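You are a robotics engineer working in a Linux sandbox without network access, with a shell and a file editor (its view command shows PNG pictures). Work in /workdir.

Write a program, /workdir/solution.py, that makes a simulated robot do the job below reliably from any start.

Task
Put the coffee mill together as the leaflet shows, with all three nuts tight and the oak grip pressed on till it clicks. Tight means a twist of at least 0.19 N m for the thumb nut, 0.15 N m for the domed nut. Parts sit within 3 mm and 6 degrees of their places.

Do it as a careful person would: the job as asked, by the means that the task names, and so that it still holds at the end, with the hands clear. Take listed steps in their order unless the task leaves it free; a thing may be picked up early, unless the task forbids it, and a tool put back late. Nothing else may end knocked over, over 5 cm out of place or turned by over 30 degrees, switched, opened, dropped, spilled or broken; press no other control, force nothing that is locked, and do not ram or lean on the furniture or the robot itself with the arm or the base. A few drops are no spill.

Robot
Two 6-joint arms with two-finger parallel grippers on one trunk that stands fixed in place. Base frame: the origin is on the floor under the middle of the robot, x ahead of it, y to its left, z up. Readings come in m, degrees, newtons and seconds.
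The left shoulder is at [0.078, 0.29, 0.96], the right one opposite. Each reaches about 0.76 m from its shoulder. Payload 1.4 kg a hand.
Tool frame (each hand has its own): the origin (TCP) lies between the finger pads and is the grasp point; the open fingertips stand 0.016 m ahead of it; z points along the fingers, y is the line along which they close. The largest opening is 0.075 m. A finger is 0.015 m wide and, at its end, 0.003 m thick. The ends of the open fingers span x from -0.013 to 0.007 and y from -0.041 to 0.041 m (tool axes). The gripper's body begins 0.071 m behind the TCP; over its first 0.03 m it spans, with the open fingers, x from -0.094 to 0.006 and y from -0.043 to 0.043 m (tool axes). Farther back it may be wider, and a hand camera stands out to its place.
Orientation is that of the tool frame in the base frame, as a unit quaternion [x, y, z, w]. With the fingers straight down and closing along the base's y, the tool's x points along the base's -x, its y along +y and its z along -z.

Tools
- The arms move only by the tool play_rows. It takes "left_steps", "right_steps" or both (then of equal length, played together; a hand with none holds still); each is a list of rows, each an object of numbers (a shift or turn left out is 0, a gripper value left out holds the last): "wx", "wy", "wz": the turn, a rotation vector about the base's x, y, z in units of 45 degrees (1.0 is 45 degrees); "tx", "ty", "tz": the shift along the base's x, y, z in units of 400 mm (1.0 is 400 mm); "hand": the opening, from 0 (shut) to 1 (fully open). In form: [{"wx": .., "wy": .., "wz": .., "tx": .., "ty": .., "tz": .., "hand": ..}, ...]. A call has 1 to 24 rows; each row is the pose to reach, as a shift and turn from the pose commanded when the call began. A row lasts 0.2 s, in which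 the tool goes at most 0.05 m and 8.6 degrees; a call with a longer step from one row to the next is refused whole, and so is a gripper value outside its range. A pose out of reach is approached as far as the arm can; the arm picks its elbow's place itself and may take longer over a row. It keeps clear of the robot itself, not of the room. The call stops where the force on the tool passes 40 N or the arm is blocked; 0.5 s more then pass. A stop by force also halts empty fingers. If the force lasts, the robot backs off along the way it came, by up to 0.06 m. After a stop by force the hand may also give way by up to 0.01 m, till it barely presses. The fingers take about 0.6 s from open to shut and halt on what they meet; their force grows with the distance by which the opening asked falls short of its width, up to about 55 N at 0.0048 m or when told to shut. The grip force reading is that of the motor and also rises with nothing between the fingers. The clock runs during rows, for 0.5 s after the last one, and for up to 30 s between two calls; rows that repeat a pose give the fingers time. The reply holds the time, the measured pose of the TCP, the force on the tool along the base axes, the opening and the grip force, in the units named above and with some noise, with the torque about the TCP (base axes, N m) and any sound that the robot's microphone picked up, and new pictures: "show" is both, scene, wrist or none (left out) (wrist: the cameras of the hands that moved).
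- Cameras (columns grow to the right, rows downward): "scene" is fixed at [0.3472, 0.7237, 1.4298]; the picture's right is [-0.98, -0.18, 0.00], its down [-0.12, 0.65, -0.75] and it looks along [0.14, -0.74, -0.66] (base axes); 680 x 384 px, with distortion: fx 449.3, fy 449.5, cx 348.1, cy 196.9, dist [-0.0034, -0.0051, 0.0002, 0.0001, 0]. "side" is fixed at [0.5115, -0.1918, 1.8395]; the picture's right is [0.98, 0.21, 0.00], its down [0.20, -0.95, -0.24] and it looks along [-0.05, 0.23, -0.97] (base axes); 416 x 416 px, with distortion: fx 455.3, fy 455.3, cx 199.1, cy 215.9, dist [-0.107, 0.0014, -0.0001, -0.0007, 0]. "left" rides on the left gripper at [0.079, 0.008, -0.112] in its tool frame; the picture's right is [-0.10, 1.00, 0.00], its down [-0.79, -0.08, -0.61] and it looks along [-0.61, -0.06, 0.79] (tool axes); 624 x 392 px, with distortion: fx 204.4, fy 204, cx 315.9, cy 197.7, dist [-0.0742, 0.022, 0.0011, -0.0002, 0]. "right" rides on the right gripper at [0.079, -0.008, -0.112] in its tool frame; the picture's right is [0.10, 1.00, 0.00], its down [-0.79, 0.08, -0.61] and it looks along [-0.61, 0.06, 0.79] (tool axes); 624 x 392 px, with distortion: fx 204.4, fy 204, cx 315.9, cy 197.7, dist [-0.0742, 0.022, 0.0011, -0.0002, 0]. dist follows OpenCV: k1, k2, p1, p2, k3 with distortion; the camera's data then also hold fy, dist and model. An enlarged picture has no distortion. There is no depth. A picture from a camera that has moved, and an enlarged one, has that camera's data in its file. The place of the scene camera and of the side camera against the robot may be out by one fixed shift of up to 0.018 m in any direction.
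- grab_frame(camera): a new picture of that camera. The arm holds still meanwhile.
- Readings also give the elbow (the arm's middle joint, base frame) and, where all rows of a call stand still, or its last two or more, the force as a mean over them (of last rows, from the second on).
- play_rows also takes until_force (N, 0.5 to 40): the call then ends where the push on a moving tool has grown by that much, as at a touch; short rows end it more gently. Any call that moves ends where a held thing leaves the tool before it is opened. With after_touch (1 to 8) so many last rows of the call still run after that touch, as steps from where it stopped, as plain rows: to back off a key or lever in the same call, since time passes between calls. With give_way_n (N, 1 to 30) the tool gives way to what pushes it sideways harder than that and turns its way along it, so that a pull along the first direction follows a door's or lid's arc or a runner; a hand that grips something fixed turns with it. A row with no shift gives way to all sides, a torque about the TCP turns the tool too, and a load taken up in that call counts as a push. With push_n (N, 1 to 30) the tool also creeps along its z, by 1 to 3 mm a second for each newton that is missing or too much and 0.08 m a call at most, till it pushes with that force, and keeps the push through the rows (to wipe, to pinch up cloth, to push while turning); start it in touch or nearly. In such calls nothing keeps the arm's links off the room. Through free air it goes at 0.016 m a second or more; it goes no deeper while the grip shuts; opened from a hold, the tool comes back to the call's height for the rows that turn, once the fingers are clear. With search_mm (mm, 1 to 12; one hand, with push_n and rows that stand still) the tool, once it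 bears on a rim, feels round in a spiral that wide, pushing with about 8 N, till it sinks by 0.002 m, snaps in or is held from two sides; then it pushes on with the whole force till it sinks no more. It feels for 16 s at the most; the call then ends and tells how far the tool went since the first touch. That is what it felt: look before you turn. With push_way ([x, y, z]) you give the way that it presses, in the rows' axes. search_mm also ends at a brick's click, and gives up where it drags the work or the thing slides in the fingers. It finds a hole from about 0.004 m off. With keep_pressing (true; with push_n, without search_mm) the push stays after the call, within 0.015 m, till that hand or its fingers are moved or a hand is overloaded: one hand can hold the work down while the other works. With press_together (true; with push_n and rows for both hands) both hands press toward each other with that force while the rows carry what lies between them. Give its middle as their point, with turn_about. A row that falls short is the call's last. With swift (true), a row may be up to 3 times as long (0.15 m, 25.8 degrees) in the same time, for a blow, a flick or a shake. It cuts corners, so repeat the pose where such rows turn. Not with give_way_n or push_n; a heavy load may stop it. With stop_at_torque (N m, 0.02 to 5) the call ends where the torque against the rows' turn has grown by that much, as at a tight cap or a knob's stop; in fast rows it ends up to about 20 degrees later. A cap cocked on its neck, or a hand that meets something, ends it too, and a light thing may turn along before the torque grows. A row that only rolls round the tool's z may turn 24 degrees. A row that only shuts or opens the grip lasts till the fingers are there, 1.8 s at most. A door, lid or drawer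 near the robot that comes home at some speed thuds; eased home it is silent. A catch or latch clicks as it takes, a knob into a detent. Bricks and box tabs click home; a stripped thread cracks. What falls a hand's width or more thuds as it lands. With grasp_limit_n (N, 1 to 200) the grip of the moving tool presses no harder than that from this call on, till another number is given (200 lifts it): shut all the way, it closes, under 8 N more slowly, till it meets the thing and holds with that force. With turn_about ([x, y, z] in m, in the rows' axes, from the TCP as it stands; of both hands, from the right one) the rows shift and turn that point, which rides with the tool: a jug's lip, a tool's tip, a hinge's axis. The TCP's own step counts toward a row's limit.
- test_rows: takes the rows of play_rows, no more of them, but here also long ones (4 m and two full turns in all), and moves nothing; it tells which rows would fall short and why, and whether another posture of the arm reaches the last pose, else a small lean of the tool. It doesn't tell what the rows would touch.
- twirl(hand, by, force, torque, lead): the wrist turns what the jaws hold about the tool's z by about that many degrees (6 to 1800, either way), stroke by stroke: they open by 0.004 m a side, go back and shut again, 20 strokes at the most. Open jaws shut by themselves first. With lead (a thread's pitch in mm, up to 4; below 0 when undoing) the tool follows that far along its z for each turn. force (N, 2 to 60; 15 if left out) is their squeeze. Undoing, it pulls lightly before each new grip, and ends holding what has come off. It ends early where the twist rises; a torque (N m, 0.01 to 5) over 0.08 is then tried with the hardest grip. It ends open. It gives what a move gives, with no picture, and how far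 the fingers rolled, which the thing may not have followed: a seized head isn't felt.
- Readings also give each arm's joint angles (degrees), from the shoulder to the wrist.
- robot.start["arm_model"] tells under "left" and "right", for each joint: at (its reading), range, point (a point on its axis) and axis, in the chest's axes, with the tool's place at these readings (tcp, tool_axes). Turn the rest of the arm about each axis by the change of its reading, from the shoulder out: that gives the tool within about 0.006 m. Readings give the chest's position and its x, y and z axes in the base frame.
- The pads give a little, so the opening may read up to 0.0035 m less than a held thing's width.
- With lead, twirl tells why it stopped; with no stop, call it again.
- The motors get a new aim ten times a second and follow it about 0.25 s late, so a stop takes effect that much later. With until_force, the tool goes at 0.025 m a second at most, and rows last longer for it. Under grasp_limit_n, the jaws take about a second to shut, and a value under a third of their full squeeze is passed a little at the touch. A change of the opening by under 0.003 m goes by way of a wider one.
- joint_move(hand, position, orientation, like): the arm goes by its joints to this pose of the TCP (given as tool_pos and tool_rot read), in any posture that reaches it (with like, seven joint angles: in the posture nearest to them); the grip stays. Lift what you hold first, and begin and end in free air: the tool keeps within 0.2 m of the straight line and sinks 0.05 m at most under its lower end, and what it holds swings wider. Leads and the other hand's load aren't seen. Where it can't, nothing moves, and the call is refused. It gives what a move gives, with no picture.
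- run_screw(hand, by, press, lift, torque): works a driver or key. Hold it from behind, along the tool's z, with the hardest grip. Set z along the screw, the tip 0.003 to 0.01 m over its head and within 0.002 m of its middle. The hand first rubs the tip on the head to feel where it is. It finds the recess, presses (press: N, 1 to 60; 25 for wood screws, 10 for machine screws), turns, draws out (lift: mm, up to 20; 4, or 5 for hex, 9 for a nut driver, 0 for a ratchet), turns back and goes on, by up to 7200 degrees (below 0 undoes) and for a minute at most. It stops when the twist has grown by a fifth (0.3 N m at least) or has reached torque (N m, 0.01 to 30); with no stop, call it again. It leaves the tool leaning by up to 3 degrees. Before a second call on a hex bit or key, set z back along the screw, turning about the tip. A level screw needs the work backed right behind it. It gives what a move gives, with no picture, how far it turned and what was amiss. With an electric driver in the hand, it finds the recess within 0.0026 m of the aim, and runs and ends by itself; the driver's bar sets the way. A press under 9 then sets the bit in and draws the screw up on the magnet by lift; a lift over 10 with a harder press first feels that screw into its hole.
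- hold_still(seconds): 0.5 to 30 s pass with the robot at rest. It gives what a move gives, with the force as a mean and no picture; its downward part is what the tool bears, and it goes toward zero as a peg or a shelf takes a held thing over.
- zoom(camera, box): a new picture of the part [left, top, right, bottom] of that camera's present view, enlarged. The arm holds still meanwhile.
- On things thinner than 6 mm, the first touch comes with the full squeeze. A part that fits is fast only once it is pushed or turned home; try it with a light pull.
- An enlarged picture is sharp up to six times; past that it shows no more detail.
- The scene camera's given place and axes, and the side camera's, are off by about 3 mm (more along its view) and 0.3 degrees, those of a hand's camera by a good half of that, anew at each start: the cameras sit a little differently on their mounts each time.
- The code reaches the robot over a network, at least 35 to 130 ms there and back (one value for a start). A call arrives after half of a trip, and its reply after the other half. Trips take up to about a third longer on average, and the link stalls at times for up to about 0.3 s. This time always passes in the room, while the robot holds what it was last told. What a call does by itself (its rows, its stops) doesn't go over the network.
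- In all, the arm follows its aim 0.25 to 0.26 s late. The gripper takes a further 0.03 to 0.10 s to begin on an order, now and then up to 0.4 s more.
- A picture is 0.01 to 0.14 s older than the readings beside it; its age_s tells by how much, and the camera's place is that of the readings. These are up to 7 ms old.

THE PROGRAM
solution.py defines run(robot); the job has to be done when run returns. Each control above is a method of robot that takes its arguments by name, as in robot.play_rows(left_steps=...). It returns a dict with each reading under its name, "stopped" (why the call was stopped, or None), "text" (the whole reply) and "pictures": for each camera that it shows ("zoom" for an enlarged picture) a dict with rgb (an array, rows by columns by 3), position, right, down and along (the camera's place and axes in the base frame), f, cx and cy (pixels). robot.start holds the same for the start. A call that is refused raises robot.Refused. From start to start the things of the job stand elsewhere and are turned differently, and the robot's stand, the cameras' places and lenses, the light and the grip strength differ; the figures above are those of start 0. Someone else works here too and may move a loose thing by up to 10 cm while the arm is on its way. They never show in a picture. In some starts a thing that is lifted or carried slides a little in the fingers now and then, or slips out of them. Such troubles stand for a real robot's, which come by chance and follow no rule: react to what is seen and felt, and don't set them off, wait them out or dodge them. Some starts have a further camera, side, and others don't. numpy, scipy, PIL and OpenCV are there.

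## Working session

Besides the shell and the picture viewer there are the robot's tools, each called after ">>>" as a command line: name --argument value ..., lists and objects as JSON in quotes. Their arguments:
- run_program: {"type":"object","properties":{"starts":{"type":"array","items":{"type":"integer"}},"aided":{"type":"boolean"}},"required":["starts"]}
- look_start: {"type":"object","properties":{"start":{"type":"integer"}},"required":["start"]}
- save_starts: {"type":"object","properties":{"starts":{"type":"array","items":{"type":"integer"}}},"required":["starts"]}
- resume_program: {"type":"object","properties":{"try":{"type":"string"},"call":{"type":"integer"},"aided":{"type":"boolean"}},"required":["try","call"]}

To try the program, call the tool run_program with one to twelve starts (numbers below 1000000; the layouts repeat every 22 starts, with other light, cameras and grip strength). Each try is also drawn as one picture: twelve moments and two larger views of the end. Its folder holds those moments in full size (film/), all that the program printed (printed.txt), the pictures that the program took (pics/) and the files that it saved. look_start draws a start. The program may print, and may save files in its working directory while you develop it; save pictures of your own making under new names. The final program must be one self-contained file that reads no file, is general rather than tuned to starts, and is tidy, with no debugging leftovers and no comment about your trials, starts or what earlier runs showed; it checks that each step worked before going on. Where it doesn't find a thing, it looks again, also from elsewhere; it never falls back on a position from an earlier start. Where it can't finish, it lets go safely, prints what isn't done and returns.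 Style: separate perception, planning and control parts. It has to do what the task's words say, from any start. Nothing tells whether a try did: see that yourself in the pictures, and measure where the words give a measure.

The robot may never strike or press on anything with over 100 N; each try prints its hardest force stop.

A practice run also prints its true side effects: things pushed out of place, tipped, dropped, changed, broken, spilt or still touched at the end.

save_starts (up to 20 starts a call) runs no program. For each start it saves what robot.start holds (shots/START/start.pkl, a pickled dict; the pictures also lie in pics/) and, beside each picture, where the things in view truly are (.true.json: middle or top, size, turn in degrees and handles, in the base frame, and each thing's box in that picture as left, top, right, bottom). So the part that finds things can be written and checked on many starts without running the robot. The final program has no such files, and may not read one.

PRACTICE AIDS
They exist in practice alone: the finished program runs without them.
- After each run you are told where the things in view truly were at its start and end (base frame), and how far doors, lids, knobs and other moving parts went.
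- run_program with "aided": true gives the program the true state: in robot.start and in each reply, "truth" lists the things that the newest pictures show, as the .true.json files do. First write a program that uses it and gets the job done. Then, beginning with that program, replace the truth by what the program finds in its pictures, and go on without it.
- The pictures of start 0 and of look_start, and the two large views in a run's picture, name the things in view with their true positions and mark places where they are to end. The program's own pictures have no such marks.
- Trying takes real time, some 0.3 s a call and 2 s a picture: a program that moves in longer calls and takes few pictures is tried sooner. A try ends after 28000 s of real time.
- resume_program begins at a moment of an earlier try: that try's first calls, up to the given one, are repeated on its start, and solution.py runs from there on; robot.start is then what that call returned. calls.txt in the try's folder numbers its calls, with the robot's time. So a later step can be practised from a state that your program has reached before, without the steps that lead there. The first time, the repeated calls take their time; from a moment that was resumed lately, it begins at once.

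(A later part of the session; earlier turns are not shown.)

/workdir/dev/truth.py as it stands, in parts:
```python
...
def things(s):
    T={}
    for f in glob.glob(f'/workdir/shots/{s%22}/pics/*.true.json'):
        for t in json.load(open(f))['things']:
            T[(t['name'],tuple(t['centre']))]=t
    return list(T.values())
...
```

```bash
cd /workdir; cat src/c_parts.py src/d_vision.py
```

```text
from b_shapes import *
from c_parts import *


# ======================================================================================
# Perception: pictures and the fitting of shapes to them
# ======================================================================================

def camera_pose(picture):
    u, _, vt = np.linalg.svd(np.column_stack([picture["right"], picture["down"], picture["along"]]))
    return Pose(picture["position"], u @ vt)


class View:
    """A picture without distortion, the pose of its camera, and the bodies that ride with it."""

    def __init__(self, rgb, f, centre, pose, riders=()):
        self.rgb, self.f, self.centre, self.pose, self.riders = rgb, f, np.array(centre), pose, riders
        self.size = np.array(rgb.shape[1::-1])

    @classmethod
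    def of(cls, picture, pose, riders=()):
        rgb, f, cx, cy = np.ascontiguousarray(picture["rgb"]), picture["f"], picture["cx"], picture["cy"]
        if np.any(picture.get("dist", 0)):
            K = np.array([[f, 0, cx], [0, picture.get("fy", f), cy], [0, 0, 1]])
            maps = cv2.initUndistortRectifyMap(K, np.array(picture["dist"], float), None,
                                               np.array([[f, 0, cx], [0, f, cy], [0, 0, 1]]), rgb.shape[1::-1], cv2.CV_32FC1)
            rgb = cv2.remap(rgb, *maps, cv2.INTER_CUBIC, borderMode=cv2.BORDER_REPLICATE)
        return cls(rgb, f, (cx, cy), pose, riders)

    def move_to(self, pose):
        change = pose @ self.pose.inv()
        self.pose, self.riders = pose, [Body(body.shape, change @ body.pose) for body in self.riders]

    def shrunk(self, k):
        if k == 1:
            return self
        w, h = self.size // k
        rgb = cv2.resize(self.rgb[:h * k, :w * k], (w, h), interpolation=cv2.INTER_AREA)
        return View(rgb, self.f / k, (self.centre + 0.5) / k - 0.5, self.pose, self.riders)

    def project(self, points):
        c = self.pose.local(points)
        return c[..., :2] / np.maximum(c[..., 2:], 1e-3) * self.f + self.centre

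    def rays(self, pixels):
        c = (np.asarray(pixels, float) - self.centre) / self.f
        return unit(np.concatenate([c, np.ones_like(c[..., :1])], -1)) @ self.pose.R.T

    def inside(self, pixels, margin=0):
        return ((pixels >= margin) & (pixels <= self.size - 1 - margin)).all(-1)

    def scale(self, point):
        """Pixels for a metre at that point."""
        return self.f / max(self.pose.local(point)[2], 0.02)

    def flow(self, points):
        """How the pixels move as the points do."""
        c = self.pose.local(points)
        depth = np.maximum(c[:, 2], 1e-3)[:, None, None]
        return self.f / depth * (self.pose.R.T[:2] - c[:, :2, None] / depth * self.pose.R.T[2])

    def sees(self, points, bodies):
        seen = self.inside(self.project(points), 2)
        for body in [*self.riders, *bodies]:
            if seen.any():
                seen[seen] = ~body.shape.hides(body.pose.local(points[seen]), body.pose.local(self.pose.p))
        return seen

    def sample(self, pixels):
        pixels = pixels.astype(np.float32)
        return cv2.remap(self.rgb.astype(np.float32), pixels[..., 0], pixels[..., 1], cv2.INTER_CUBIC,
                         borderMode=cv2.BORDER_REPLICATE)


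def edge_field(rgb):
    """The strength of the edges, levelled off, times the cosine and sine of twice their direction."""
    image = cv2.GaussianBlur(rgb.astype(np.float32), (0, 0), 0.7)
    gx, gy = cv2.Sobel(image, -1, 1, 0, scale=1 / 8), cv2.Sobel(image, -1, 0, 1, scale=1 / 8)
    add = np.ones((1, 3), np.float32)
    c, s = cv2.transform(gx * gx - gy * gy, add), cv2.transform(2 * gx * gy, add)
    return np.dstack([c, s]) / (cv2.magnitude(c, s) + 60)[..., None]


def splat(pixels, values, size):
    """An image with the values spread at the pixels."""
    image = np.zeros((size[1] + 1, size[0] + 1, values.shape[1]), np.float32)
    low = np.floor(pixels).astype(int)
    for step in ((0, 0), (0, 1), (1, 0), (1, 1)):
        share = np.prod(1 - np.abs(pixels - low - step), axis=1)
        np.add.at(image, (low[:, 1] + step[1], low[:, 0] + step[0]), values * share[:, None])
    return image


class Outline:
    """The edge points of some bodies that a view shows."""

    def __init__(self, bodies, view, others=()):
        rows = []
        for body in bodies:
            edges = body.shape.contour(body.pose.local(view.pose.p))
            rows.append(np.c_[body.pose(edges[:, :3]), edges[:, 3:6] @ body.pose.R.T, edges[:, 6]])
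        rows = np.concatenate(rows)
        rows = rows[view.sees(rows[:, :3], [*bodies, *others])]
        self.points, self.pixels, self.flow = rows[:, :3], view.project(rows[:, :3]), view.flow(rows[:, :3])
        along = np.einsum("nij,nj->ni", self.flow, rows[:, 3:6])
        length = np.linalg.norm(along, axis=1) / np.maximum(np.linalg.norm(self.flow, axis=(1, 2)), 1e-9)
        self.weight = rows[:, 6] * np.clip(2 * length, 0, 1)
        self.tangent = unit(along)
        self.normal = self.tangent[:, ::-1] * [1, -1]

    def template(self):
        x, y = self.normal.T
        return np.c_[x * x - y * y, 2 * x * y] * (self.weight / self.weight.sum())[:, None]

    def jacobian(self, pivot):
        """How far each point moves across its edge with a shift, and a turn about the pivot."""
        across = np.einsum("ni,nij->nj", self.normal, self.flow)
        return np.c_[across, np.cross(self.points - pivot, across)]

    def peaks(self, view, reach):
        """Places and strengths of the edges that the picture shows across each point."""
        steps = np.arange(-reach - 1, reach + 1.1, 0.5)
        across = self.pixels[:, None] + steps[:, None] * self.normal[:, None]
        strips = view.sample(np.concatenate([across + k * self.tangent[:, None] for k in (-1.2, 0, 1.2)], 1))
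        profile = strips.reshape(len(across), 3, len(steps), 3).mean(1)
        rise = np.linalg.norm(profile[:, 2:] - profile[:, :-2], axis=2)
        before, here, after = rise[:, :-2], rise[:, 1:-1], rise[:, 2:]
        peak = (here >= before) & (here > after)
        place = steps[2:-2] + 0.25 * (after - before) / np.maximum(2 * here - before - after, 1e-6)
        return np.where(peak, place, 1e3), np.where(peak, here ** 2 / (here ** 2 + 8.0 ** 2), 0)


def spread(shift, turn, R=np.eye(3)):
    """Covariance of a pose from its errors along (mm) and about (degrees) the axes R."""
    cov = np.zeros((6, 6))
    cov[:3, :3] = R @ np.diag((np.ones(3) * shift * MM) ** 2) @ R.T
    cov[3:, 3:] = R @ np.diag((np.ones(3) * turn * DEG) ** 2) @ R.T
    return cov


class Fit:
    """The pose of a group of bodies, drawn from a first guess towards the edges in pictures.

    The quality is the share of the expected edges that were met."""

    def __init__(self, bodies, cov, others=()):
        self.guess = self.pose = bodies[0].pose
        self.members = [(body.shape, self.pose.inv() @ body.pose) for body in bodies]
        self.prior, self.cov, self.others = cov, cov, others
        self.quality = self.shown = 0.0

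    @property
    def bodies(self):
        return [Body(shape, self.pose @ pose) for shape, pose in self.members]

    def slide(self, view):
        """Shift the outline over the picture to where it matches best."""
        outline = Outline(self.bodies, view, self.others)
        if outline.weight.sum() < 3:
            return self
        flow = view.flow(outline.points.mean(0)[None])[0]
        cov = flow @ self.prior[:3, :3] @ flow.T
        reach = int(3 * np.sqrt(np.linalg.eigvalsh(cov)[-1])) + 2
        low = np.floor(outline.pixels.min(0)).astype(int)
        size = np.ceil(outline.pixels.max(0)).astype(int) - low + 1
        field = cv2.copyMakeBorder(edge_field(view.rgb), reach, reach + 2, reach, reach + 2, cv2.BORDER_CONSTANT)
        field = field[low[1]:low[1] + size[1] + 1 + 2 * reach, low[0]:low[0] + size[0] + 1 + 2 * reach]
        score = cv2.matchTemplate(field, splat(outline.pixels - low, outline.template(), size), cv2.TM_CCORR)
        shifts = np.dstack(np.meshgrid(*[np.arange(-reach, reach + 1)] * 2))
        score = score - 0.008 * np.einsum("yxi,ij,yxj->yx", shifts, np.linalg.inv(cov + np.eye(2)), shifts)
        best = shifts[np.unravel_index(score.argmax(), score.shape)]
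        self.pose = self.pose.moved(self.prior[:3, :3] @ flow.T @ np.linalg.solve(cov, best))
        return self

    def refine(self, views, reach=4, rounds=2):
        stiffness = np.linalg.inv(self.prior)
        for slack in np.geomspace(reach / 2, 0.9, rounds):
            outlines = [(Outline(self.bodies, view, self.others), view) for view in views]
            outlines = [(o, view) for o, view in outlines if o.weight.sum() > 2]
            if not outlines:
                self.quality = self.shown = 0.0
                return self
            J = np.concatenate([o.jacobian(self.pose.p) for o, _ in outlines])
            weight = np.concatenate([o.weight for o, _ in outlines])
            place, strength = (np.concatenate(x) for x in zip(*[o.peaks(view, reach) for o, view in outlines]))
            trust = weight / weight.sum() * min(weight.sum(), 40) / 0.3 ** 2
            gone, step, rows = self.guess.step_to(self.pose), np.zeros(6), np.arange(len(J))
            for width in np.geomspace(slack, max(slack / 2, 0.7), 5):
                pull = strength / (1 + ((place - (J @ step)[:, None]) / width) ** 2) ** 2
                chosen = pull.argmax(1)
                w = trust * pull[rows, chosen]
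                H = J.T * w @ J + stiffness
                step = np.linalg.solve(H, J.T @ (w * place[rows, chosen]) - stiffness @ gone)
            met = (strength * np.exp(-0.5 * (place - (J @ step)[:, None]) ** 2)).max(1)
            self.pose, self.cov = self.pose.nudged(step), np.linalg.inv(H)
            self.quality, self.shown = float(met @ weight / weight.sum()), float(weight.sum())
        return self

    def locate(self, view):
        """Search a coarse copy of the picture, then refine in ever finer ones."""
        first = self.bodies[0]
        k = int(np.clip(first.shape.radius * view.scale(first.centre) / 35, 1, 4))
        self.slide(view.shrunk(k))
        for level in sorted({k, max(k // 2, 1), 1}, reverse=True):
            self.refine([view.shrunk(level)])
        return self
```

```bash
cd /workdir; cat src/e_calib.py src/h_arm.py; cat dev/survey.py dev/load.py dev/truth.py dev/draw.py
```

```text
from d_vision import *


# ======================================================================================
# Perception: where the hands and their cameras truly are
# ======================================================================================

class Calibration:
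    """The true poses of a tool and its camera, from the joint readings.

    Its values: shift and turn of the arm's foot, joint offsets, their sag under the hand's
    weight, and shift and turn of the camera on its mount."""

    FOOT, OFFSET, SAG, MOUNT = slice(0, 6), slice(6, 12), slice(12, 18), slice(18, 24)
    ERRORS = np.r_[[20 * MM] * 3, [3 * DEG] * 3, [3 * DEG] * 6, np.array([1e-3, 3, 3, 6, 6, 1e-3]) * DEG,
                   [1.7 * MM] * 3, [0.17 * DEG] * 3]

    def __init__(self, side, start):
        self.arm = Kinematics(side, start)
        self.values = np.zeros(24)
        self.world = Pose()
        self.given_mount = self.arm.forward(self.arm.joints(start)).inv() @ camera_pose(start["pictures"][side])

    @property
    def mount(self):
        return self.given_mount.nudged(self.values[self.MOUNT])

    @property
    def foot(self):
        return self.world @ Pose(self.arm.base).nudged(self.values[self.FOOT]) @ Pose(-self.arm.base)

    def bend(self, q):
        pose, points, axes = self.arm.chain(q)
        lever = pose([-0.04, 0, -0.1]) - points
        return self.values[self.OFFSET] + self.values[self.SAG] * (lever[:, 0] * axes[:, 1] - lever[:, 1] * axes[:, 0])

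    def tool(self, q):
        return self.foot @ self.arm.forward(q + self.bend(q))

    def camera(self, q):
        return self.tool(q) @ self.mount

    def joints(self, pose):
        """The readings at which the tool truly has this pose, or None."""
        true = self.arm.inverse(self.foot.inv() @ pose)
        return None if true is None else true - self.bend(true - self.values[self.OFFSET])

    def sensitivity(self, q):
        """How the camera's pose changes with each value."""
        before, columns = self.camera(q), []
        for i in range(len(self.values)):
            self.values[i] += 1e-5
            after = self.camera(q)
            self.values[i] -= 1e-5
            turn = after.R @ before.R.T
            columns.append([*(after.p - before.p), turn[2, 1], turn[0, 2], turn[1, 0]])
        return np.array(columns).T / 1e-5


def free_mask(view):
    """The pixels that the gripper leaves free."""
    mask = np.full(view.rgb.shape[:2], 255, np.uint8)
    for body in view.riders:
        for solid in body.shape.solids:
            corners = body.pose(solid)
            pixels = view.project(corners[view.pose.local(corners)[:, 2] > 0.01])
            if len(pixels) > 2:
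                cv2.fillConvexPoly(mask, cv2.convexHull(np.clip(pixels, -4000, 4000).astype(np.int32)), 0)
    return cv2.erode(mask, np.ones((9, 9), np.uint8))


def feature_tracks(views):
    """Spots that several views share: for each sighting its view, its spot and its pixel."""
    sift, pixels, looks = cv2.SIFT_create(700, contrastThreshold=0.015), [], []
    for view in views:
        keys, look = sift.detectAndCompute(cv2.cvtColor(view.rgb, cv2.COLOR_RGB2GRAY), free_mask(view))
        pixels.append(np.array([key.pt for key in keys]).reshape(-1, 2) - 0.25)
        looks.append(unit(np.sqrt(look)) if keys else np.zeros((0, 128), np.float32))
    first = np.cumsum([0] + [len(p) for p in pixels])
    links = [np.zeros((0, 2), int)]
    for i, j in combinations([k for k in range(len(views)) if len(pixels[k]) > 20], 2):
        apart = 1 - looks[i] @ looks[j].T
        two = np.partition(apart, 1, axis=1)
        b = apart.argmin(1)
        a = np.flatnonzero((two[:, 0] < 0.55 * two[:, 1]) & (apart.argmin(0)[b] == np.arange(len(b))))
        if len(a) < 14:
            continue
        rays = [(pixels[k][n] - views[k].centre) / views[k].f for k, n in ((i, a), (j, b[a]))]
        good = cv2.findEssentialMat(*rays, np.eye(3), cv2.RANSAC, 0.99, 1 / views[i].f, 60)[1]
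        if good is not None and good.sum() >= 12:
            links.append(np.c_[first[i] + a, first[j] + b[a]][good[:, 0] > 0])
    links = np.concatenate(links)
    graph = sparse.coo_matrix((np.ones(len(links)), links.T), shape=(first[-1],) * 2)
    spot = sparse.csgraph.connected_components(graph, directed=False)[1]
    seen_in = np.repeat(np.arange(len(views)), np.diff(first))
    count = np.bincount(spot)
    distinct = np.bincount(np.unique(spot * len(views) + seen_in) // len(views))
    keep = ((count >= 3) & (count == distinct))[spot]
    return seen_in[keep], np.unique(spot[keep], return_inverse=True)[1], np.concatenate(pixels)[keep]


def sum_by(index, values, count):
    total = np.zeros((count, *values.shape[1:]))
    np.add.at(total, index, values)
    return total


def calibrate(shots):
    """Adjust the calibrations until the views agree on the spots they share.

    Each shot is (calibration, joints, view). Sets the views' poses; returns the spots' places."""
    views = [view for _, _, view in shots]
    arms = list(dict.fromkeys(calibration for calibration, _, _ in shots))
    seen_in, spot, pixels = feature_tracks(views)
    if len(spot) < 100:
        raise Trouble("the pictures share too few spots to calibrate the arms")
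    n, count, size = len(views), spot.max() + 1, len(Calibration.ERRORS)
    f = np.array([view.f for view in views])[seen_in, None]
    seen = (pixels - np.array([view.centre for view in views])[seen_in]) / f
    play = np.zeros((n, 6))
    stiffness = np.r_[np.tile(Calibration.ERRORS, len(arms)), np.tile([0.6 * MM] * 3 + [0.2 * DEG] * 3, n)] ** -2
    R, eye = np.array([view.pose.R for view in views]), np.array([view.pose.p for view in views])
    rays = np.einsum("nij,nj->ni", R[seen_in], unit(np.c_[seen, np.ones(len(seen))]))
    across = np.eye(3) - rays[:, :, None] * rays[:, None]
    far = eye[seen_in] + 0.5 * rays
    places = np.linalg.solve(sum_by(spot, across + 0.01 * np.eye(3), count),
                             sum_by(spot, across @ eye[seen_in, :, None] + 0.01 * far[..., None], count))[..., 0]
    for turn, slack in enumerate(np.r_[np.geomspace(20, 0.5, 22), [0.5] * 4]):
        if turn < 4 or turn % 4 == 0:
            M = np.c_[np.zeros((6 * n, size * len(arms))), np.eye(6 * n)]
            for i, (calibration, q, _) in enumerate(shots):
                M[6 * i:6 * i + 6, size * arms.index(calibration):][:, :size] = calibration.sensitivity(q)
        offset = places[spot] - eye[seen_in]
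        c = np.einsum("nji,nj->ni", R[seen_in], offset)
        depth = np.maximum(c[:, 2:], 0.03)
        miss = (seen - c[:, :2] / depth) * f
        w = 1 / (0.5 * np.sqrt(1 + (miss ** 2).sum(1, keepdims=True) / slack ** 2))
        axes = R[seen_in].transpose(0, 2, 1)
        A = (f * w / depth)[..., None] * (axes[:, :2] - (c[:, :2] / depth)[..., None] * axes[:, 2:])
        B = np.concatenate([-A, np.cross(A, offset[:, None])], 2)
        At, Bt, r = A.transpose(0, 2, 1), B.transpose(0, 2, 1), (miss * w)[..., None]
        loose = np.linalg.inv(sum_by(spot, At @ A, count) + 300 * np.eye(3))
        tie = np.zeros((count, n, 6, 3))
        tie[spot, seen_in] = Bt @ A
        tie = tie.reshape(count, 6 * n, 3)
        pull = sum_by(spot, At @ r, count)
        eased = tie @ loose
        H = block_diag(*sum_by(seen_in, Bt @ B, n)) - np.tensordot(eased, tie, ((0, 2), (0, 2)))
        g = sum_by(seen_in, Bt @ r, n).ravel() - (eased @ pull).sum(0)[:, 0]
        for i, (calibration, q, view) in enumerate(shots):
            tip = view.pose(calibration.mount.inv().p)
            J = np.c_[np.eye(3), np.cross(np.eye(3), tip - view.pose.p).T] / (10 * MM)
            H[6 * i:6 * i + 6, 6 * i:6 * i + 6] += J.T @ J
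            g[6 * i:6 * i + 6] += J.T @ (calibration.arm.forward(q).p - tip) / (10 * MM)
        values = np.r_[np.concatenate([calibration.values for calibration in arms]), play.ravel()]
        step = np.linalg.solve(M.T @ H @ M + np.diag(stiffness), M.T @ g - stiffness * values)
        places += (loose @ (pull - tie.transpose(0, 2, 1) @ (M @ step)[:, None]))[..., 0]
        play += step[-6 * n:].reshape(n, 6)
        for i, calibration in enumerate(arms):
            calibration.values += step[size * i:size * (i + 1)]
        for i, (calibration, q, view) in enumerate(shots):
            view.move_to(calibration.camera(q).nudged(play[i]))
            R[i], eye[i] = view.pose.R, view.pose.p
    worst = np.zeros(count)
    np.maximum.at(worst, spot, np.linalg.norm(miss, axis=1))
    calibrate.debug = play, np.linalg.norm(miss, axis=1), np.bincount(seen_in, minlength=n)
    return places[(worst < 1.0) & (np.trace(loose, axis1=1, axis2=2) < (4 * MM) ** 2)]
from e_calib import *


# ======================================================================================
# Control: one arm
# ======================================================================================

class Arm:
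    """Moves an arm by joint aims, allowing for the friction in its joints, and takes its pictures."""

    FRICTION = np.array([0.23, 0.65, 0.35, 0.15, 0.22, 0.22]) * DEG
    WIDEST = 0.075

    def __init__(self, robot, side):
        self.robot, self.side = robot, side
        self.calibration = Calibration(side, robot.start)
        self.model = self.calibration.arm
        self.lens = robot.start["pictures"][side]
        self.read(robot.start)
        self.aim = self.q.copy()

    def read(self, reply):
        self.reply = reply
        self.q = self.model.joints(reply)
        self.opening = reply[self.side + "_opening"]
        self.force = np.array(reply[self.side + "_force"])

    @property
    def tool(self):
        return self.calibration.tool(self.q)

    def rows(self, aims, opening, pace):
        """Rows through the joint aims, none longer than the pace."""
        origin, rows, before = self.model.forward(self.aim), [], self.aim
        for aim in aims:
            J = [self.model.jacobian(q) @ (aim - before) for q in (before, (before + aim) / 2, aim)]
            n = int(max(max(norm(d[:3]) / pace, norm(d[3:]) / (170 * DEG * pace)) for d in J)) + 1
            for k in range(1, n + 1):
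                rows.append(before + (aim - before) * k / n)
            before = aim
        return rows

    def play(self, aims, opening=None, pace=0.045, **options):
        """Run through the joint aims. Returns why the robot stopped early, or None."""
        aims = self.rows(aims, opening, pace)
        for first in range(0, len(aims), 24):
            origin, rows = self.model.forward(self.aim), []
            for aim in aims[first:first + 24]:
                step = origin.step_to(self.model.forward(aim)) / np.repeat([0.4, 45 * DEG], 3)
                rows.append(dict(zip(("tx", "ty", "tz", "wx", "wy", "wz"), step.tolist())))
                if opening is not None:
                    rows[-1]["hand"] = float(np.clip(opening / self.WIDEST, 0, 1))
            self.read(self.robot.play_rows(**{self.side + "_steps": rows}, **options))
            self.aim = aim
            if self.reply["stopped"]:
                self.aim = self.q.copy()
                return self.reply["stopped"]
        return None

    def go(self, joints, opening=None, pace=0.045):
        """Pass through free air by these joint readings and come to rest at the last."""
        way = np.sign(joints[-1] - ([self.q] + list(joints))[-2])
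        end = joints[-1] + way * self.FRICTION
        return self.play([*joints[:-1], end, end], opening, pace)

    def view(self, picture):
        return View.of(picture, self.calibration.camera(self.q), gripper(self.tool, self.opening))

    def look(self, points=None, most=6.0):
        """A picture, enlarged to the points if there are any."""
        if points is None:
            reply = self.robot.grab_frame(camera=self.side)
            return self.view(reply["pictures"][self.side])
        size = np.array(self.lens["rgb"].shape[1::-1])
        c = self.calibration.camera(self.q).local(points)
        c = np.clip(c[:, :2] / np.maximum(c[:, 2:], 0.02), -1.6, 1.6)
        square = (c ** 2).sum(1, keepdims=True)
        k1, k2 = self.lens["dist"][:2]
        pixels = np.clip(c * (1 + k1 * square + k2 * square ** 2) * self.lens["f"] + [self.lens["cx"], self.lens["cy"]], 0, size)
        box = size * np.clip((np.ptp(pixels, axis=0) / size).max(), 1 / most, 1)
        corner = np.clip((pixels.min(0) + pixels.max(0) - box) / 2, 0, size - box)
        reply = self.robot.zoom(camera=self.side, box=[int(x) for x in (*corner, *(corner + box))])
        return self.view(reply["pictures"]["zoom"])
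import sys; sys.path[:0]=["/workdir/dev","/workdir/src"]
from h_arm import *
SURVEY=[(-10,4,88,80,0,0),(-15,30,62,82,-8,60),(5,38,52,82,10,95),(15,28,56,76,0,0),(28,34,60,84,0,-90),(45,22,72,54,5,10),(50,32,62,84,-5,0),(62,28,62,82,12,-65),(52,4,88,82,-10,-30),(25,0,97,70,15,40)]
PARK=(-35,-5,88,82,0,0)
def station(arm,*q):
    s=arm.model.sign
    return np.array(q)*DEG*[s,1,1,1,s,s]
def survey(arms):
    shots=[]
    for arm in arms: arm.go([station(arm,*PARK)],.075)
    for arm in arms:
        for st in SURVEY:
            arm.go([station(arm,*st)])
            v=arm.look();shots.append((arm.calibration,arm.q,v))
        arm.go([station(arm,*PARK)])
    return shots
if __name__=='__main__':
    import truth
    class R: start=truth.start(0)
    a=Arm(R,'right')
    for st in SURVEY+[PARK]:
        P=a.model.forward(station(a,*st));C=P@a.calibration.mount
        print(st,np.round(P.p,2),np.round(C.p,2),np.round(C.R[:,2],2))
import os;os.environ['OPENBLAS_NUM_THREADS']='1'
from draw import *
from e_calib import *
import time,truth
def load(folder,cache=True):
    D=pickle.load(open(folder+'/survey.pkl','rb'));C={s:Calibration(s,D['start']) for s in SIDES};shots=[];zooms=[]
    for side,q,vs in D['raw']:
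        c=C[side];V=[View(*v,c.camera(q),gripper(c.tool(q),.075)) for v in vs];shots.append((c,q,V[0]));zooms.append(V[1:])
    cf=folder+'/cal.pkl'
    if cache and os.path.exists(cf):
        vals,poses,X=pickle.load(open(cf,'rb'))
        for s in SIDES: C[s].values=vals[s]
        for (_,_,v),P in zip(shots,poses): v.move_to(Pose(*P))
    else:
        t=time.time();X=calibrate(shots);play,miss,cnt=calibrate.debug
        print(folder[-9:],'t %.1f'%(time.time()-t),len(X),'med',np.median(miss).round(2),'obs',cnt,'play rms',(play.std(0)/([MM]*3+[DEG]*3)))
        for s in SIDES: v=C[s].values;print('   foot',v[:3]/MM,v[3:6]/DEG,'off',v[6:12]/DEG,'sag',v[13:17]/DEG,'mount',v[18:21]/MM)
        pickle.dump(({s:C[s].values for s in SIDES},[(v.pose.p,v.pose.R) for _,_,v in shots],X),open(cf,'wb'))
    for (_,_,v),Z in zip(shots,zooms):
        for z in Z: z.move_to(v.pose)
    close=[(i,View(rgb,f,c,shots[k][2].pose,shots[k][2].riders),k) for k,i,rgb,f,c in D.get('close',[])]
    T=D.get('T') or truth.things(int(folder.split('start')[-1]))
    return dict(C=C,shots=shots,views=[s[2] for s in shots],zooms=sum(zooms,[]),close=close,T=T,X=X)
RUNS=['/workdir/runs/014_start142','/workdir/runs/014_start137','/workdir/runs/014_start139','/workdir/runs/013_start141']
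if __name__=='__main__':
    for f in RUNS:
        D=load(f,False);z=D['X'][:,2];print('   z hist',np.histogram(z,np.arange(.70,.80,.005))[0])
    sheet([v.rgb for v in D['views'][:10]]+[v.rgb for v in D['zooms'][6:8]],'/workdir/dev/v.png',4,470)
import json,glob,pickle,numpy as np
def things(s):
    T={}
    for f in glob.glob(f'/workdir/shots/{s%22}/pics/*.true.json'):
        for t in json.load(open(f))['things']:
            T[(t['name'],tuple(t['centre']))]=t
    return list(T.values())
def start(s): return pickle.load(open(f'/workdir/shots/{s}/start.pkl','rb'))
import sys,pickle; sys.path[:0]=['/workdir/dev','/workdir/src']
from d_vision import *
from sheet import sheet
np.set_printoptions(precision=2,suppress=True,linewidth=170)
def draw(view,groups,k=2,crop=None,others=(),size=None,text=None):
    """groups: list of lists of bodies"""
    im=cv2.resize(view.rgb,None,fx=k,fy=k,interpolation=cv2.INTER_CUBIC);allp=[]
    cols=[(255,0,0),(0,255,255),(255,0,255),(0,0,255),(255,255,0)]
    for i,g in enumerate(groups):
        o=Outline(g,view,others)
        for p in (o.pixels+.5)*k-.5: cv2.circle(im,(int(p[0]*16),int(p[1]*16)),12,cols[i%5],-1,cv2.LINE_AA,4);allp.append(p)
    if crop and allp:
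        allp=np.array(allp);lo=np.maximum(allp.min(0)-crop,0).astype(int);hi=(allp.max(0)+crop).astype(int)
        im=im[lo[1]:hi[1],lo[0]:hi[0]]
    if size:
        s=min(size[0]/im.shape[1],size[1]/im.shape[0]);im=cv2.resize(im,None,fx=s,fy=s,interpolation=cv2.INTER_AREA if s<1 else cv2.INTER_CUBIC)
    im=np.ascontiguousarray(im)
    if text: cv2.putText(im,text,(3,16),0,.55,(255,255,0),1,cv2.LINE_AA)
    return im
```

```bash
cd /workdir; cat dev/dims.py dev/sheet.py solution.py; python3 -c "
import sys;sys.path[:0]=['dev']
import truth,json
for t in truth.things(0): print({k:v for k,v in t.items() if k!='box'})"
```

```text
"""parametric shapes for measuring"""
from b_shapes import *
def box(p):
    s=Shape();bx,by,bz,x,y0,y1,z,ow,oz,sx,sz,pr,nw,nw2,nl,sy=[p[k] for k in 'bx by bz x y0 y1 z ow oz sx sz pr nw nw2 nl sy'.split()]
    s.block((-bx,bx),(-by,by),(0,bz),1,.5,.5)
    s.block((-x,x),(y0,y1),(oz,z),top=1).block((-x,-ow),(y0,y1),(bz,oz)).block((ow,x),(y0,y1),(bz,oz)).block((-ow,ow),(y1-10,y1),(bz,oz))
    for a in(-x,x):
        for b in(y0,y1): s.line([(a,b,bz),(a,b,z)],.7)
    s.line([(-ow,y0,bz),(-ow,y0,oz),(ow,y0,oz),(ow,y0,bz)],.7)
    s.line([(-ow,y0,bz),(-x,y0,bz),(-x,y1,bz),(x,y1,bz),(x,y0,bz),(ow,y0,bz)],.3)
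    s.circle(pr,z,1,(0,sy))
    s.line([(-nw,sy-pr,z),(-nw,sy-nl,z),(nw,sy-nl,z),(nw,sy-pr,z)],1,1);s.line([(-nw2,sy+pr,z),(-nw2,sy+nl,z),(nw2,sy+nl,z),(nw2,sy+pr,z)],1,1)
    s.line([(-p['px'],y0,p['p0']),(p['px'],y0,p['p0']),(p['px'],y0,p['p1']),(-p['px'],y0,p['p1']),(-p['px'],y0,p['p0'])],1)
    s.circle(p['hr'],p['pz'],1,(0,sy))
    for a in(-sx,sx): s.turned([(p['sr'],z,0),(p['sr'],p['tz'],.5),(p['sr'],sz-1,0),(2,sz,.5),(0,sz,0)],at=(a,sy),outline=1)
    return s
P0=dict(box=dict(bx=74,by=76,bz=10,x=65,y0=-66,y1=66,z=83,ow=43,oz=52,sx=54,sz=153,pr=23.5,nw=4.5,nw2=4.5,nl=29.5,sy=0,px=28,p0=60,p1=76,hr=4,pz=70,sr=3,tz=138))
P0['box'].update(z=86,oz=55,p0=65,p1=80,tz=138,pz=73,bz=12,pr=24,nl=30)
def disc(p): return Shape().turned([(p['h'],0,.3),(p['r0'],0,.6),(p['r0'],p['z']-.3,0),(p['r'],p['z'],1),(p['h'],p['z'],1),(p['h'],0,0)])
def ring(p):
    s=Shape().turned([(p['hb'],0,.5),(p['r'],0,.3),(p['r'],p['z']-.3,0),(p['rt'],p['z'],1),(p['h'],p['z'],1),(p['hb'],0,0)])
    s.block((-p['w'],p['w']),(p['r']-.5,p['l']),(p['z0'],p['z1']),top=1).block((-p['w2'],p['w2']),(-p['l'],.5-p['r']),(p['z0'],p['z1']),top=1);return s
def hopper(p): return Shape().turned([(p['hb'],0,.5),(p['r0'],0,.5),(p['r0'],p['z1'],.5),(p['r'],p['z'],1),(p['h'],p['z'],1),(p['h1'],p['z2'],.7),(p['hb'],0,0)])
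def bridge(p):
    s=Shape().block((-p['x'],p['x']),(-p['y'],p['y']),(0,p['z']),1,.3,.7).turned([(p['h'],p['z'],0),(p['r'],p['z'],.7),(p['r'],p['z2'],1),(p['h'],p['z2'],1),(p['h'],p['z'],0)])
    for a in(-1,1): s.circle(p['hr'],p['z'],1,(a*p['sx'],0))
    return s
def crank(p):
    s=Shape().block((p['x0'],p['x1']),(-p['y'],p['y']),(0,p['z']),1,.3,.7).frame((-p['s'],p['s']),(-p['s'],p['s']),p['z'],1,1.5)
    return s.turned([(p['r'],p['z'],.3),(p['r'],p['z2']-1,0),(p['rt'],p['z2'],1),(0,p['z2'],0)],at=(p['px'],0))
def dome(p): return Shape().turned([(0,0,0),(p['r'],0,.5),(p['r'],p['z'],.7),(p['r1'],p['z'],.7),(p['r2'],p['z']+3,0),(p['r3'],p['z']+6,0),(p['r4'],p['z2']-.7,0),(0,p['z2'],0)])
def grip(p): return Shape().turned([(0,0,0),(p['r0'],0,.7),(p['r1'],10,0),(p['r'],p['z1'],.5),(p['r2'],p['z2'],.3),(p['r3'],p['z'],.5),(0,p['z'],0)],outline=1)
def drawer(p):
    s=Shape().block((-p['fx'],p['fx']),(p['fy'],0),(p['f0'],p['fz']),1,.5,.5)
    x,xi,y,yi,y0,z=[p[k] for k in 'x xi y yi y0 z'.split()]
    s.block((-x,-xi),(0,y),(0,z)).block((xi,x),(0,y),(0,z)).block((-xi,xi),(yi,y),(0,z)).block((-xi,xi),(0,y0),(0,z)).block((-xi,xi),(0,y),(0,p['b']))
    s.line([(-x,0,z),(-x,y,z),(x,y,z),(x,0,z)]).line([(-x,0,0),(-x,y,0),(x,y,0),(x,0,0)],.5).frame((-xi,xi),(y0,yi),z,.8).frame((-xi,xi),(y0,yi),p['b'],.2)
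    for a in(-x,x): s.line([(a,y,0),(a,y,z)],.5)
    return s
def spindle(p):
    s=Shape().turned([(0,0,0),(4,0,0),(4,p['z0'],0),(p['r0'],p['z0'],.7),(p['r1'],p['z1'],.7),(p['r'],p['z1'],.5),(p['r'],p['z2'],.7),(p['rt'],p['z2'],0),(p['rt'],p['z3'],0),(p['rt'],p['z']-1,0),(p['rt']-1,p['z'],.5),(0,p['z'],0)],outline=1)
    return s
def rack(p):
    s=Shape().block((p['x0'],p['x1']),(-p['y'],p['y']),(0,p['z']),1,.5,.7)
    for a in(0,p['d'],2*p['d']): s.circle(p['h'],p['z'],.7*(a!=0)+1e-3,(a,0))
    return s
MAKE={'mill box':(box,P0['box'],[]),
'thumb nut':(disc,dict(h=3.2,r0=12,r=11.5,z=12),['z']),'long brass spacer':(disc,dict(h=3.4,r0=7,r=6.8,z=42),['z']),'grind wheel':(disc,dict(h=5.5,r0=20,r=19.5,z=12),['z']),
'nylon collar':(disc,dict(h=5.5,r0=12.3,r=12,z=10),['z']),'coil spring':(disc,dict(h=6.5,r0=9,r=8.7,z=15),[]),
'ring burr':(ring,dict(hb=15,r=23,rt=22.7,z=20,h=20,w=4,w2=4,l=29,z0=0,z1=8),['z','z0']),
'copper hopper':(hopper,dict(hb=23.5,r0=26,z1=9,r=42,z=41,h=39,h1=21,z2=9),['z']),
'iron bridge':(bridge,dict(x=66,y=12,z=12,h=5.4,r=10,z2=16,hr=3.5,sx=54),['z2']),
'iron crank':(crank,dict(x0=-11,x1=97,y=9.5,z=12,s=3.8,r=3.2,rt=2.3,z2=34,px=86),['z2']),
'domed nut':(dome,dict(r=12,z=14,r1=10.5,r2=9.8,r3=7.8,r4=4,z2=23),['z2']),
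'oak grip':(grip,dict(r0=9,r1=11.3,r=13,z1=20,r2=12.5,z2=32,r3=9,z=37),['z']),
'grounds drawer':(drawer,dict(fx=50,fy=-10,f0=0,fz=46,x=42,xi=35,y=115,yi=108,y0=7,z=40,b=5),['fz','f0']),
'burr spindle':(spindle,dict(z0=13,r0=14,r1=7,z1=33,r=5,z2=120,rt=3,z3=130,z=145),['z','z3'])}
def guess(t,S):
    c=S.centre;R=rot_z(t['yaw']*DEG);p=np.array(t['centre'])-R@c;p[2]=t['foot_top_z'][0];return Pose(p,R)
def box(p):
    s=Shape();bx,by0,by1,bz,x,y,z,ow,oz,sx,sz,pr,nw,nl=[p[k] for k in 'bx by0 by1 bz x y z ow oz sx sz pr nw nl'.split()]
    s.block((-bx,bx),(by0,by1),(0,bz),0,.5,0).frame((-bx,bx),(by0,by1),p['b0'],.5).frame((-bx+p['c'],bx-p['c']),(by0+p['c'],by1-p['c']),bz,.7)
    s.block((-x,x),(-y,y),(oz,z),top=1).block((-x,-ow),(-y,y),(bz,oz)).block((ow,x),(-y,y),(bz,oz)).block((-ow,ow),(y-10,y),(bz,oz))
    for a in(-x,x):
        for b in(-y,y): s.line([(a,b,bz),(a,b,z)],.7)
    s.line([(-ow,-y,bz),(-ow,-y,oz),(ow,-y,oz),(ow,-y,bz)],.7)
    s.line([(-ow,-y,bz),(-x,-y,bz),(-x,y,bz),(x,y,bz),(x,-y,bz),(ow,-y,bz)],.3)
    s.circle(pr,z,1)
    for k in(-1,1): s.line([(-nw,k*pr,z),(-nw,k*nl,z),(nw,k*nl,z),(nw,k*pr,z)],1,1)
    py=-y-p['pt'];s.line([(-p['px'],py,p['p0']),(p['px'],py,p['p0']),(p['px'],py,p['p1']),(-p['px'],py,p['p1']),(-p['px'],py,p['p0'])],1)
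    s.solids.pop(1);s.hulls.pop(1);s.block((-x,x),(-y,-pr-1),(oz,z)).block((-x,x),(pr+1,y),(oz,z)).block((-x,-pr-1),(-y,y),(oz,z)).block((pr+1,x),(-y,y),(oz,z)).turned([(pr+1,z,0),(pr,z,0),(pr,p['pz'],0),(0,p['pz'],0)])
    s.circle(p['hr'],p['pz'],1)
    for k in(-1,1): s.frame((-p['kx'],p['kx']),(k*p['k0'],k*p['k1']),p['pz'],1,2)
    for a in(-sx,sx): s.turned([(p['sr'],z,0),(p['sr'],p['tz'],1),(p['sr2'],p['tz']+.01,0),(p['sr2'],sz-1.6,0),(p['sr3'],sz,1),(0,sz,0)],at=(a,0),outline=1)
    return s
P0['box']=dict(bx=74,by0=-77,by1=74,bz=12,b0=.5,c=.5,x=65,y=65,z=86,ow=45,oz=54.4,sx=54,sz=150.5,pr=24.4,nw=4.5,nl=29.4,px=28,p0=65,p1=80.5,pt=.5,hr=4.5,pz=73,sr=2.8,sr2=3,sr3=1.8,tz=136,kx=11,k0=11,k1=17)
MAKE['mill box']=(box,P0['box'],['x','bz'])
def grip(p): return Shape().turned([(0,0,0),(p['r0'],0,.7),(p['r1'],8,0),(p['r2'],16,0),(p['r'],p['z1'],1),(p['r3'],30,0),(p['r4'],34,0),(p['r5'],p['z'],.3),(0,p['z'],0)],outline=1)
MAKE['oak grip']=(grip,dict(r0=9,r1=11,r2=12.6,r=13,z1=23,r3=12.8,r4=11.5,r5=9,z=37),['z'])
def dome(p): return Shape().turned([(0,0,0),(p['r'],0,.5),(p['r'],p['z']-.6,.5),(p['r1'],p['z'],.7),(p['r2'],17,0),(p['r3'],19.5,0),(p['r4'],21.5,0),(p['r5'],23.2,0),(0,p['z2'],0)],outline=.7)
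MAKE['domed nut']=(dome,dict(r=12,z=14,r1=10.5,r2=10,r3=8.5,r4=6,r5=2.5,z2=23.4),['z2'])
def spindle(p):
    s=Shape().turned([(0,0,0),(4,0,0),(4,p['z0'],0),(p['r0'],p['z0'],.7),(p['r1'],p['z1'],.7),(p['r'],p['z1'],.5),(p['r'],p['z2']-1,.7),(p['r2'],p['z2'],.3),(p['rt'],p['z2'],0),(p['rt'],p['z3'],0)],outline=1)
    s.bands[-1,6]=0
    s.block((-p['s'],p['s']),(-p['s'],p['s']),(p['z2'],p['z3']),1,1,.5)
    return s.turned([(p['rt'],p['z3'],0),(p['rt'],p['z']-1.6,0),(p['r3'],p['z'],.7),(0,p['z'],0)],outline=1)
MAKE['burr spindle']=(spindle,dict(z0=13.4,r0=14,r1=7,z1=33,r=5,z2=120.5,r2=4.5,rt=3,z3=130,s=3.5,z=143,r3=1.7),['z0'])
def disc2(p): return Shape().turned([(p['h'],0,0),(p['r0']-.3,0,.6),(p['r0'],p['c0'],0),(p['r0'],p['z']-p['c'],.5),(p['r'],p['z'],1),(p['h'],p['z'],1),(p['h'],p['hz'],.3),(p['h'],0,0)])
MAKE['long brass spacer']=(disc2,dict(h=3.3,r0=7.2,r=6.5,z=42,c=.6,c0=.4,hz=1),['z','c0','hz'])
MAKE['nylon collar']=(disc2,dict(h=6.2,r0=12.6,r=12,z=10,c=.6,c0=.4,hz=2),['z','c0'])
MAKE['thumb nut']=(disc2,dict(h=3.3,r0=12,r=11.3,z=12,c=.8,c0=.4,hz=1),['z','c0','hz'])
MAKE['grind wheel']=(disc2,dict(h=6.2,r0=20,r=19.3,z=12,c=.8,c0=.4,hz=2),['z','c0'])
MAKE['grounds drawer']=(drawer,dict(fx=49.3,fy=-9.5,f0=0,fz=45.5,x=42,xi=35,y=115,yi=108,y0=7,z=40,b=5.7),['f0'])
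def grip(p): return Shape().turned([(0,0,0),(p['r0'],0,.7),(p['r1'],8,0),(p['r2'],16,0),(p['r'],p['z1'],1),(p['r3'],29,0),(p['r4'],p['z4'],0),(p['r5'],p['z'],0),(0,p['z']+.3,0)],outline=1)
MAKE['oak grip']=(grip,dict(r0=9.5,r1=11.3,r2=12.9,r=13.2,z1=24,r3=13.1,r4=11.8,z4=33.5,r5=9.8,z=35.5),[])
def dome(p): return Shape().turned([(0,0,0),(p['r'],p['z0'],.3),(p['r'],p['z']-1,.5),(p['r1'],p['z'],.7),(p['r2'],p['z']+3,0),(p['r3'],p['z']+5.5,0),(p['r4'],p['z']+7.5,0),(4.1,p['z2'],0),(0,p['z2']+.5,0)],outline=1)
MAKE['domed nut']=(dome,dict(r=12,z0=.5,z=14,r1=10.5,r2=10,r3=8.5,r4=6,z2=22.3),['z'])
import sys,glob,numpy as np,cv2
def sheet(files,out,cols=3,w=None,label=True):
    ims=[]
    for f in files:
        im=cv2.imread(f) if isinstance(f,str) else np.ascontiguousarray(f[...,::-1])
        if w: im=cv2.resize(im,(w,int(round(im.shape[0]*w/im.shape[1]))),interpolation=cv2.INTER_AREA)
        if label and isinstance(f,str): cv2.putText(im,f.split('/')[-1][:-4],(3,14),0,.5,(0,255,255),1)
        ims.append(im)
    H=max(i.shape[0] for i in ims);W=max(i.shape[1] for i in ims)
    rows=(len(ims)+cols-1)//cols
    S=np.zeros((rows*H,cols*W,3),np.uint8)
    for k,i in enumerate(ims): S[k//cols*H:k//cols*H+i.shape[0],k%cols*W:k%cols*W+i.shape[1]]=i
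    cv2.imwrite(out,S)
if __name__=='__main__':
    sheet(sys.argv[3:],'/workdir/dev/v.png',int(sys.argv[1]),int(sys.argv[2]) or None)
import sys; sys.path[:0]=['/workdir/dev','/workdir/src']
from survey import *
import pickle,truth,os
def run(robot):
    arms=[Arm(robot,s) for s in SIDES];raw=[];close=[]
    T=truth.things(int(os.getcwd().split('start')[-1]))
    for arm in arms: arm.go([station(arm,*PARK)],.075)
    for arm in arms:
        for st in SURVEY:
            s=arm.go([station(arm,*st)])
            if s: print(s)
            vs=[arm.look()]+[arm.view(robot.zoom(camera=arm.side,box=b)['pictures']['zoom']) for b in([32,50,312,226],[312,50,592,226])]
            raw.append((arm.side,arm.q,[(v.rgb,v.f,v.centre) for v in vs]))
            v=vs[0];P=np.array([t['centre'] for t in T]);ok=v.sees(P,[])&v.inside(v.project(P),30)
            for i in sorted(np.flatnonzero(ok),key=lambda i:norm(P[i]-v.pose.p))[:8]:
                h=np.array(T[i]['size']).max()/2+.012
                z=arm.look(P[i]+h*np.r_[np.eye(3),-np.eye(3)]);close.append((len(raw)-1,i,z.rgb,z.f,z.centre))
        arm.go([station(arm,*PARK)])
    pickle.dump(dict(start=robot.start,raw=raw,close=close,T=T),open('survey.pkl','wb'))
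{'name': 'mill box', 'centre': [0.532, 0.122, 0.816], 'size': [0.148, 0.152, 0.153], 'yaw': -94.0, 'tilt': 0, 'foot_top_z': [0.74, 0.893]}
{'name': 'grounds drawer', 'centre': [0.43, 0.301, 0.763], 'size': [0.1, 0.146, 0.046], 'yaw': -89.0, 'tilt': 0, 'foot_top_z': [0.74, 0.786]}
{'name': 'ring burr', 'centre': [0.348, 0.128, 0.75], 'size': [0.048, 0.058, 0.02], 'yaw': 162.0, 'tilt': 0, 'foot_top_z': [0.74, 0.76]}
{'name': 'burr spindle', 'centre': [0.637, -0.083, 0.82], 'size': [0.029, 0.028, 0.145], 'yaw': -84.0, 'tilt': 0, 'foot_top_z': [0.747, 0.892]}
{'name': 'copper hopper', 'centre': [0.642, 0.331, 0.76], 'size': [0.086, 0.084, 0.041], 'yaw': -80.0, 'tilt': 0, 'foot_top_z': [0.74, 0.781]}
{'name': 'iron bridge', 'centre': [0.546, -0.095, 0.748], 'size': [0.132, 0.024, 0.016], 'yaw': -93.0, 'tilt': 0, 'foot_top_z': [0.74, 0.756]}
{'name': 'coil spring', 'centre': [0.411, -0.045, 0.748], 'size': [0.018, 0.018, 0.016], 'yaw': 158.0, 'tilt': 0, 'foot_top_z': [0.74, 0.756]}
{'name': 'grind wheel', 'centre': [0.656, 0.038, 0.746], 'size': [0.042, 0.04, 0.012], 'yaw': 3.0, 'tilt': 0, 'foot_top_z': [0.74, 0.752]}
{'name': 'nylon collar', 'centre': [0.5, -0.194, 0.745], 'size': [0.026, 0.025, 0.01], 'yaw': -66.0, 'tilt': 0, 'foot_top_z': [0.74, 0.75]}
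{'name': 'iron crank', 'centre': [0.406, 0.14, 0.757], 'size': [0.108, 0.019, 0.034], 'yaw': -91.0, 'tilt': 0, 'foot_top_z': [0.74, 0.774]}
{'name': 'long brass spacer', 'centre': [0.565, 0.007, 0.761], 'size': [0.015, 0.014, 0.042], 'yaw': -93.0, 'tilt': 0, 'foot_top_z': [0.74, 0.782]}
{'name': 'long brass spacer', 'centre': [0.445, -0.212, 0.761], 'size': [0.015, 0.014, 0.042], 'yaw': -110.0, 'tilt': 0, 'foot_top_z': [0.74, 0.782]}
{'name': 'domed nut', 'centre': [0.448, -0.108, 0.751], 'size': [0.025, 0.024, 0.023], 'yaw': 55.0, 'tilt': 0, 'foot_top_z': [0.74, 0.763]}
{'name': 'oak grip', 'centre': [0.678, 0.219, 0.758], 'size': [0.027, 0.026, 0.037], 'yaw': 115.0, 'tilt': 0, 'foot_top_z': [0.74, 0.777]}
{'name': 'thumb nut', 'centre': [0.403, 0.04, 0.746], 'size': [0.025, 0.024, 0.012], 'yaw': -15.0, 'tilt': 0, 'foot_top_z': [0.74, 0.752]}
{'name': 'thumb nut', 'centre': [0.448, -0.16, 0.746], 'size': [0.025, 0.024, 0.012], 'yaw': 114.0, 'tilt': 0, 'foot_top_z': [0.74, 0.752]}
```

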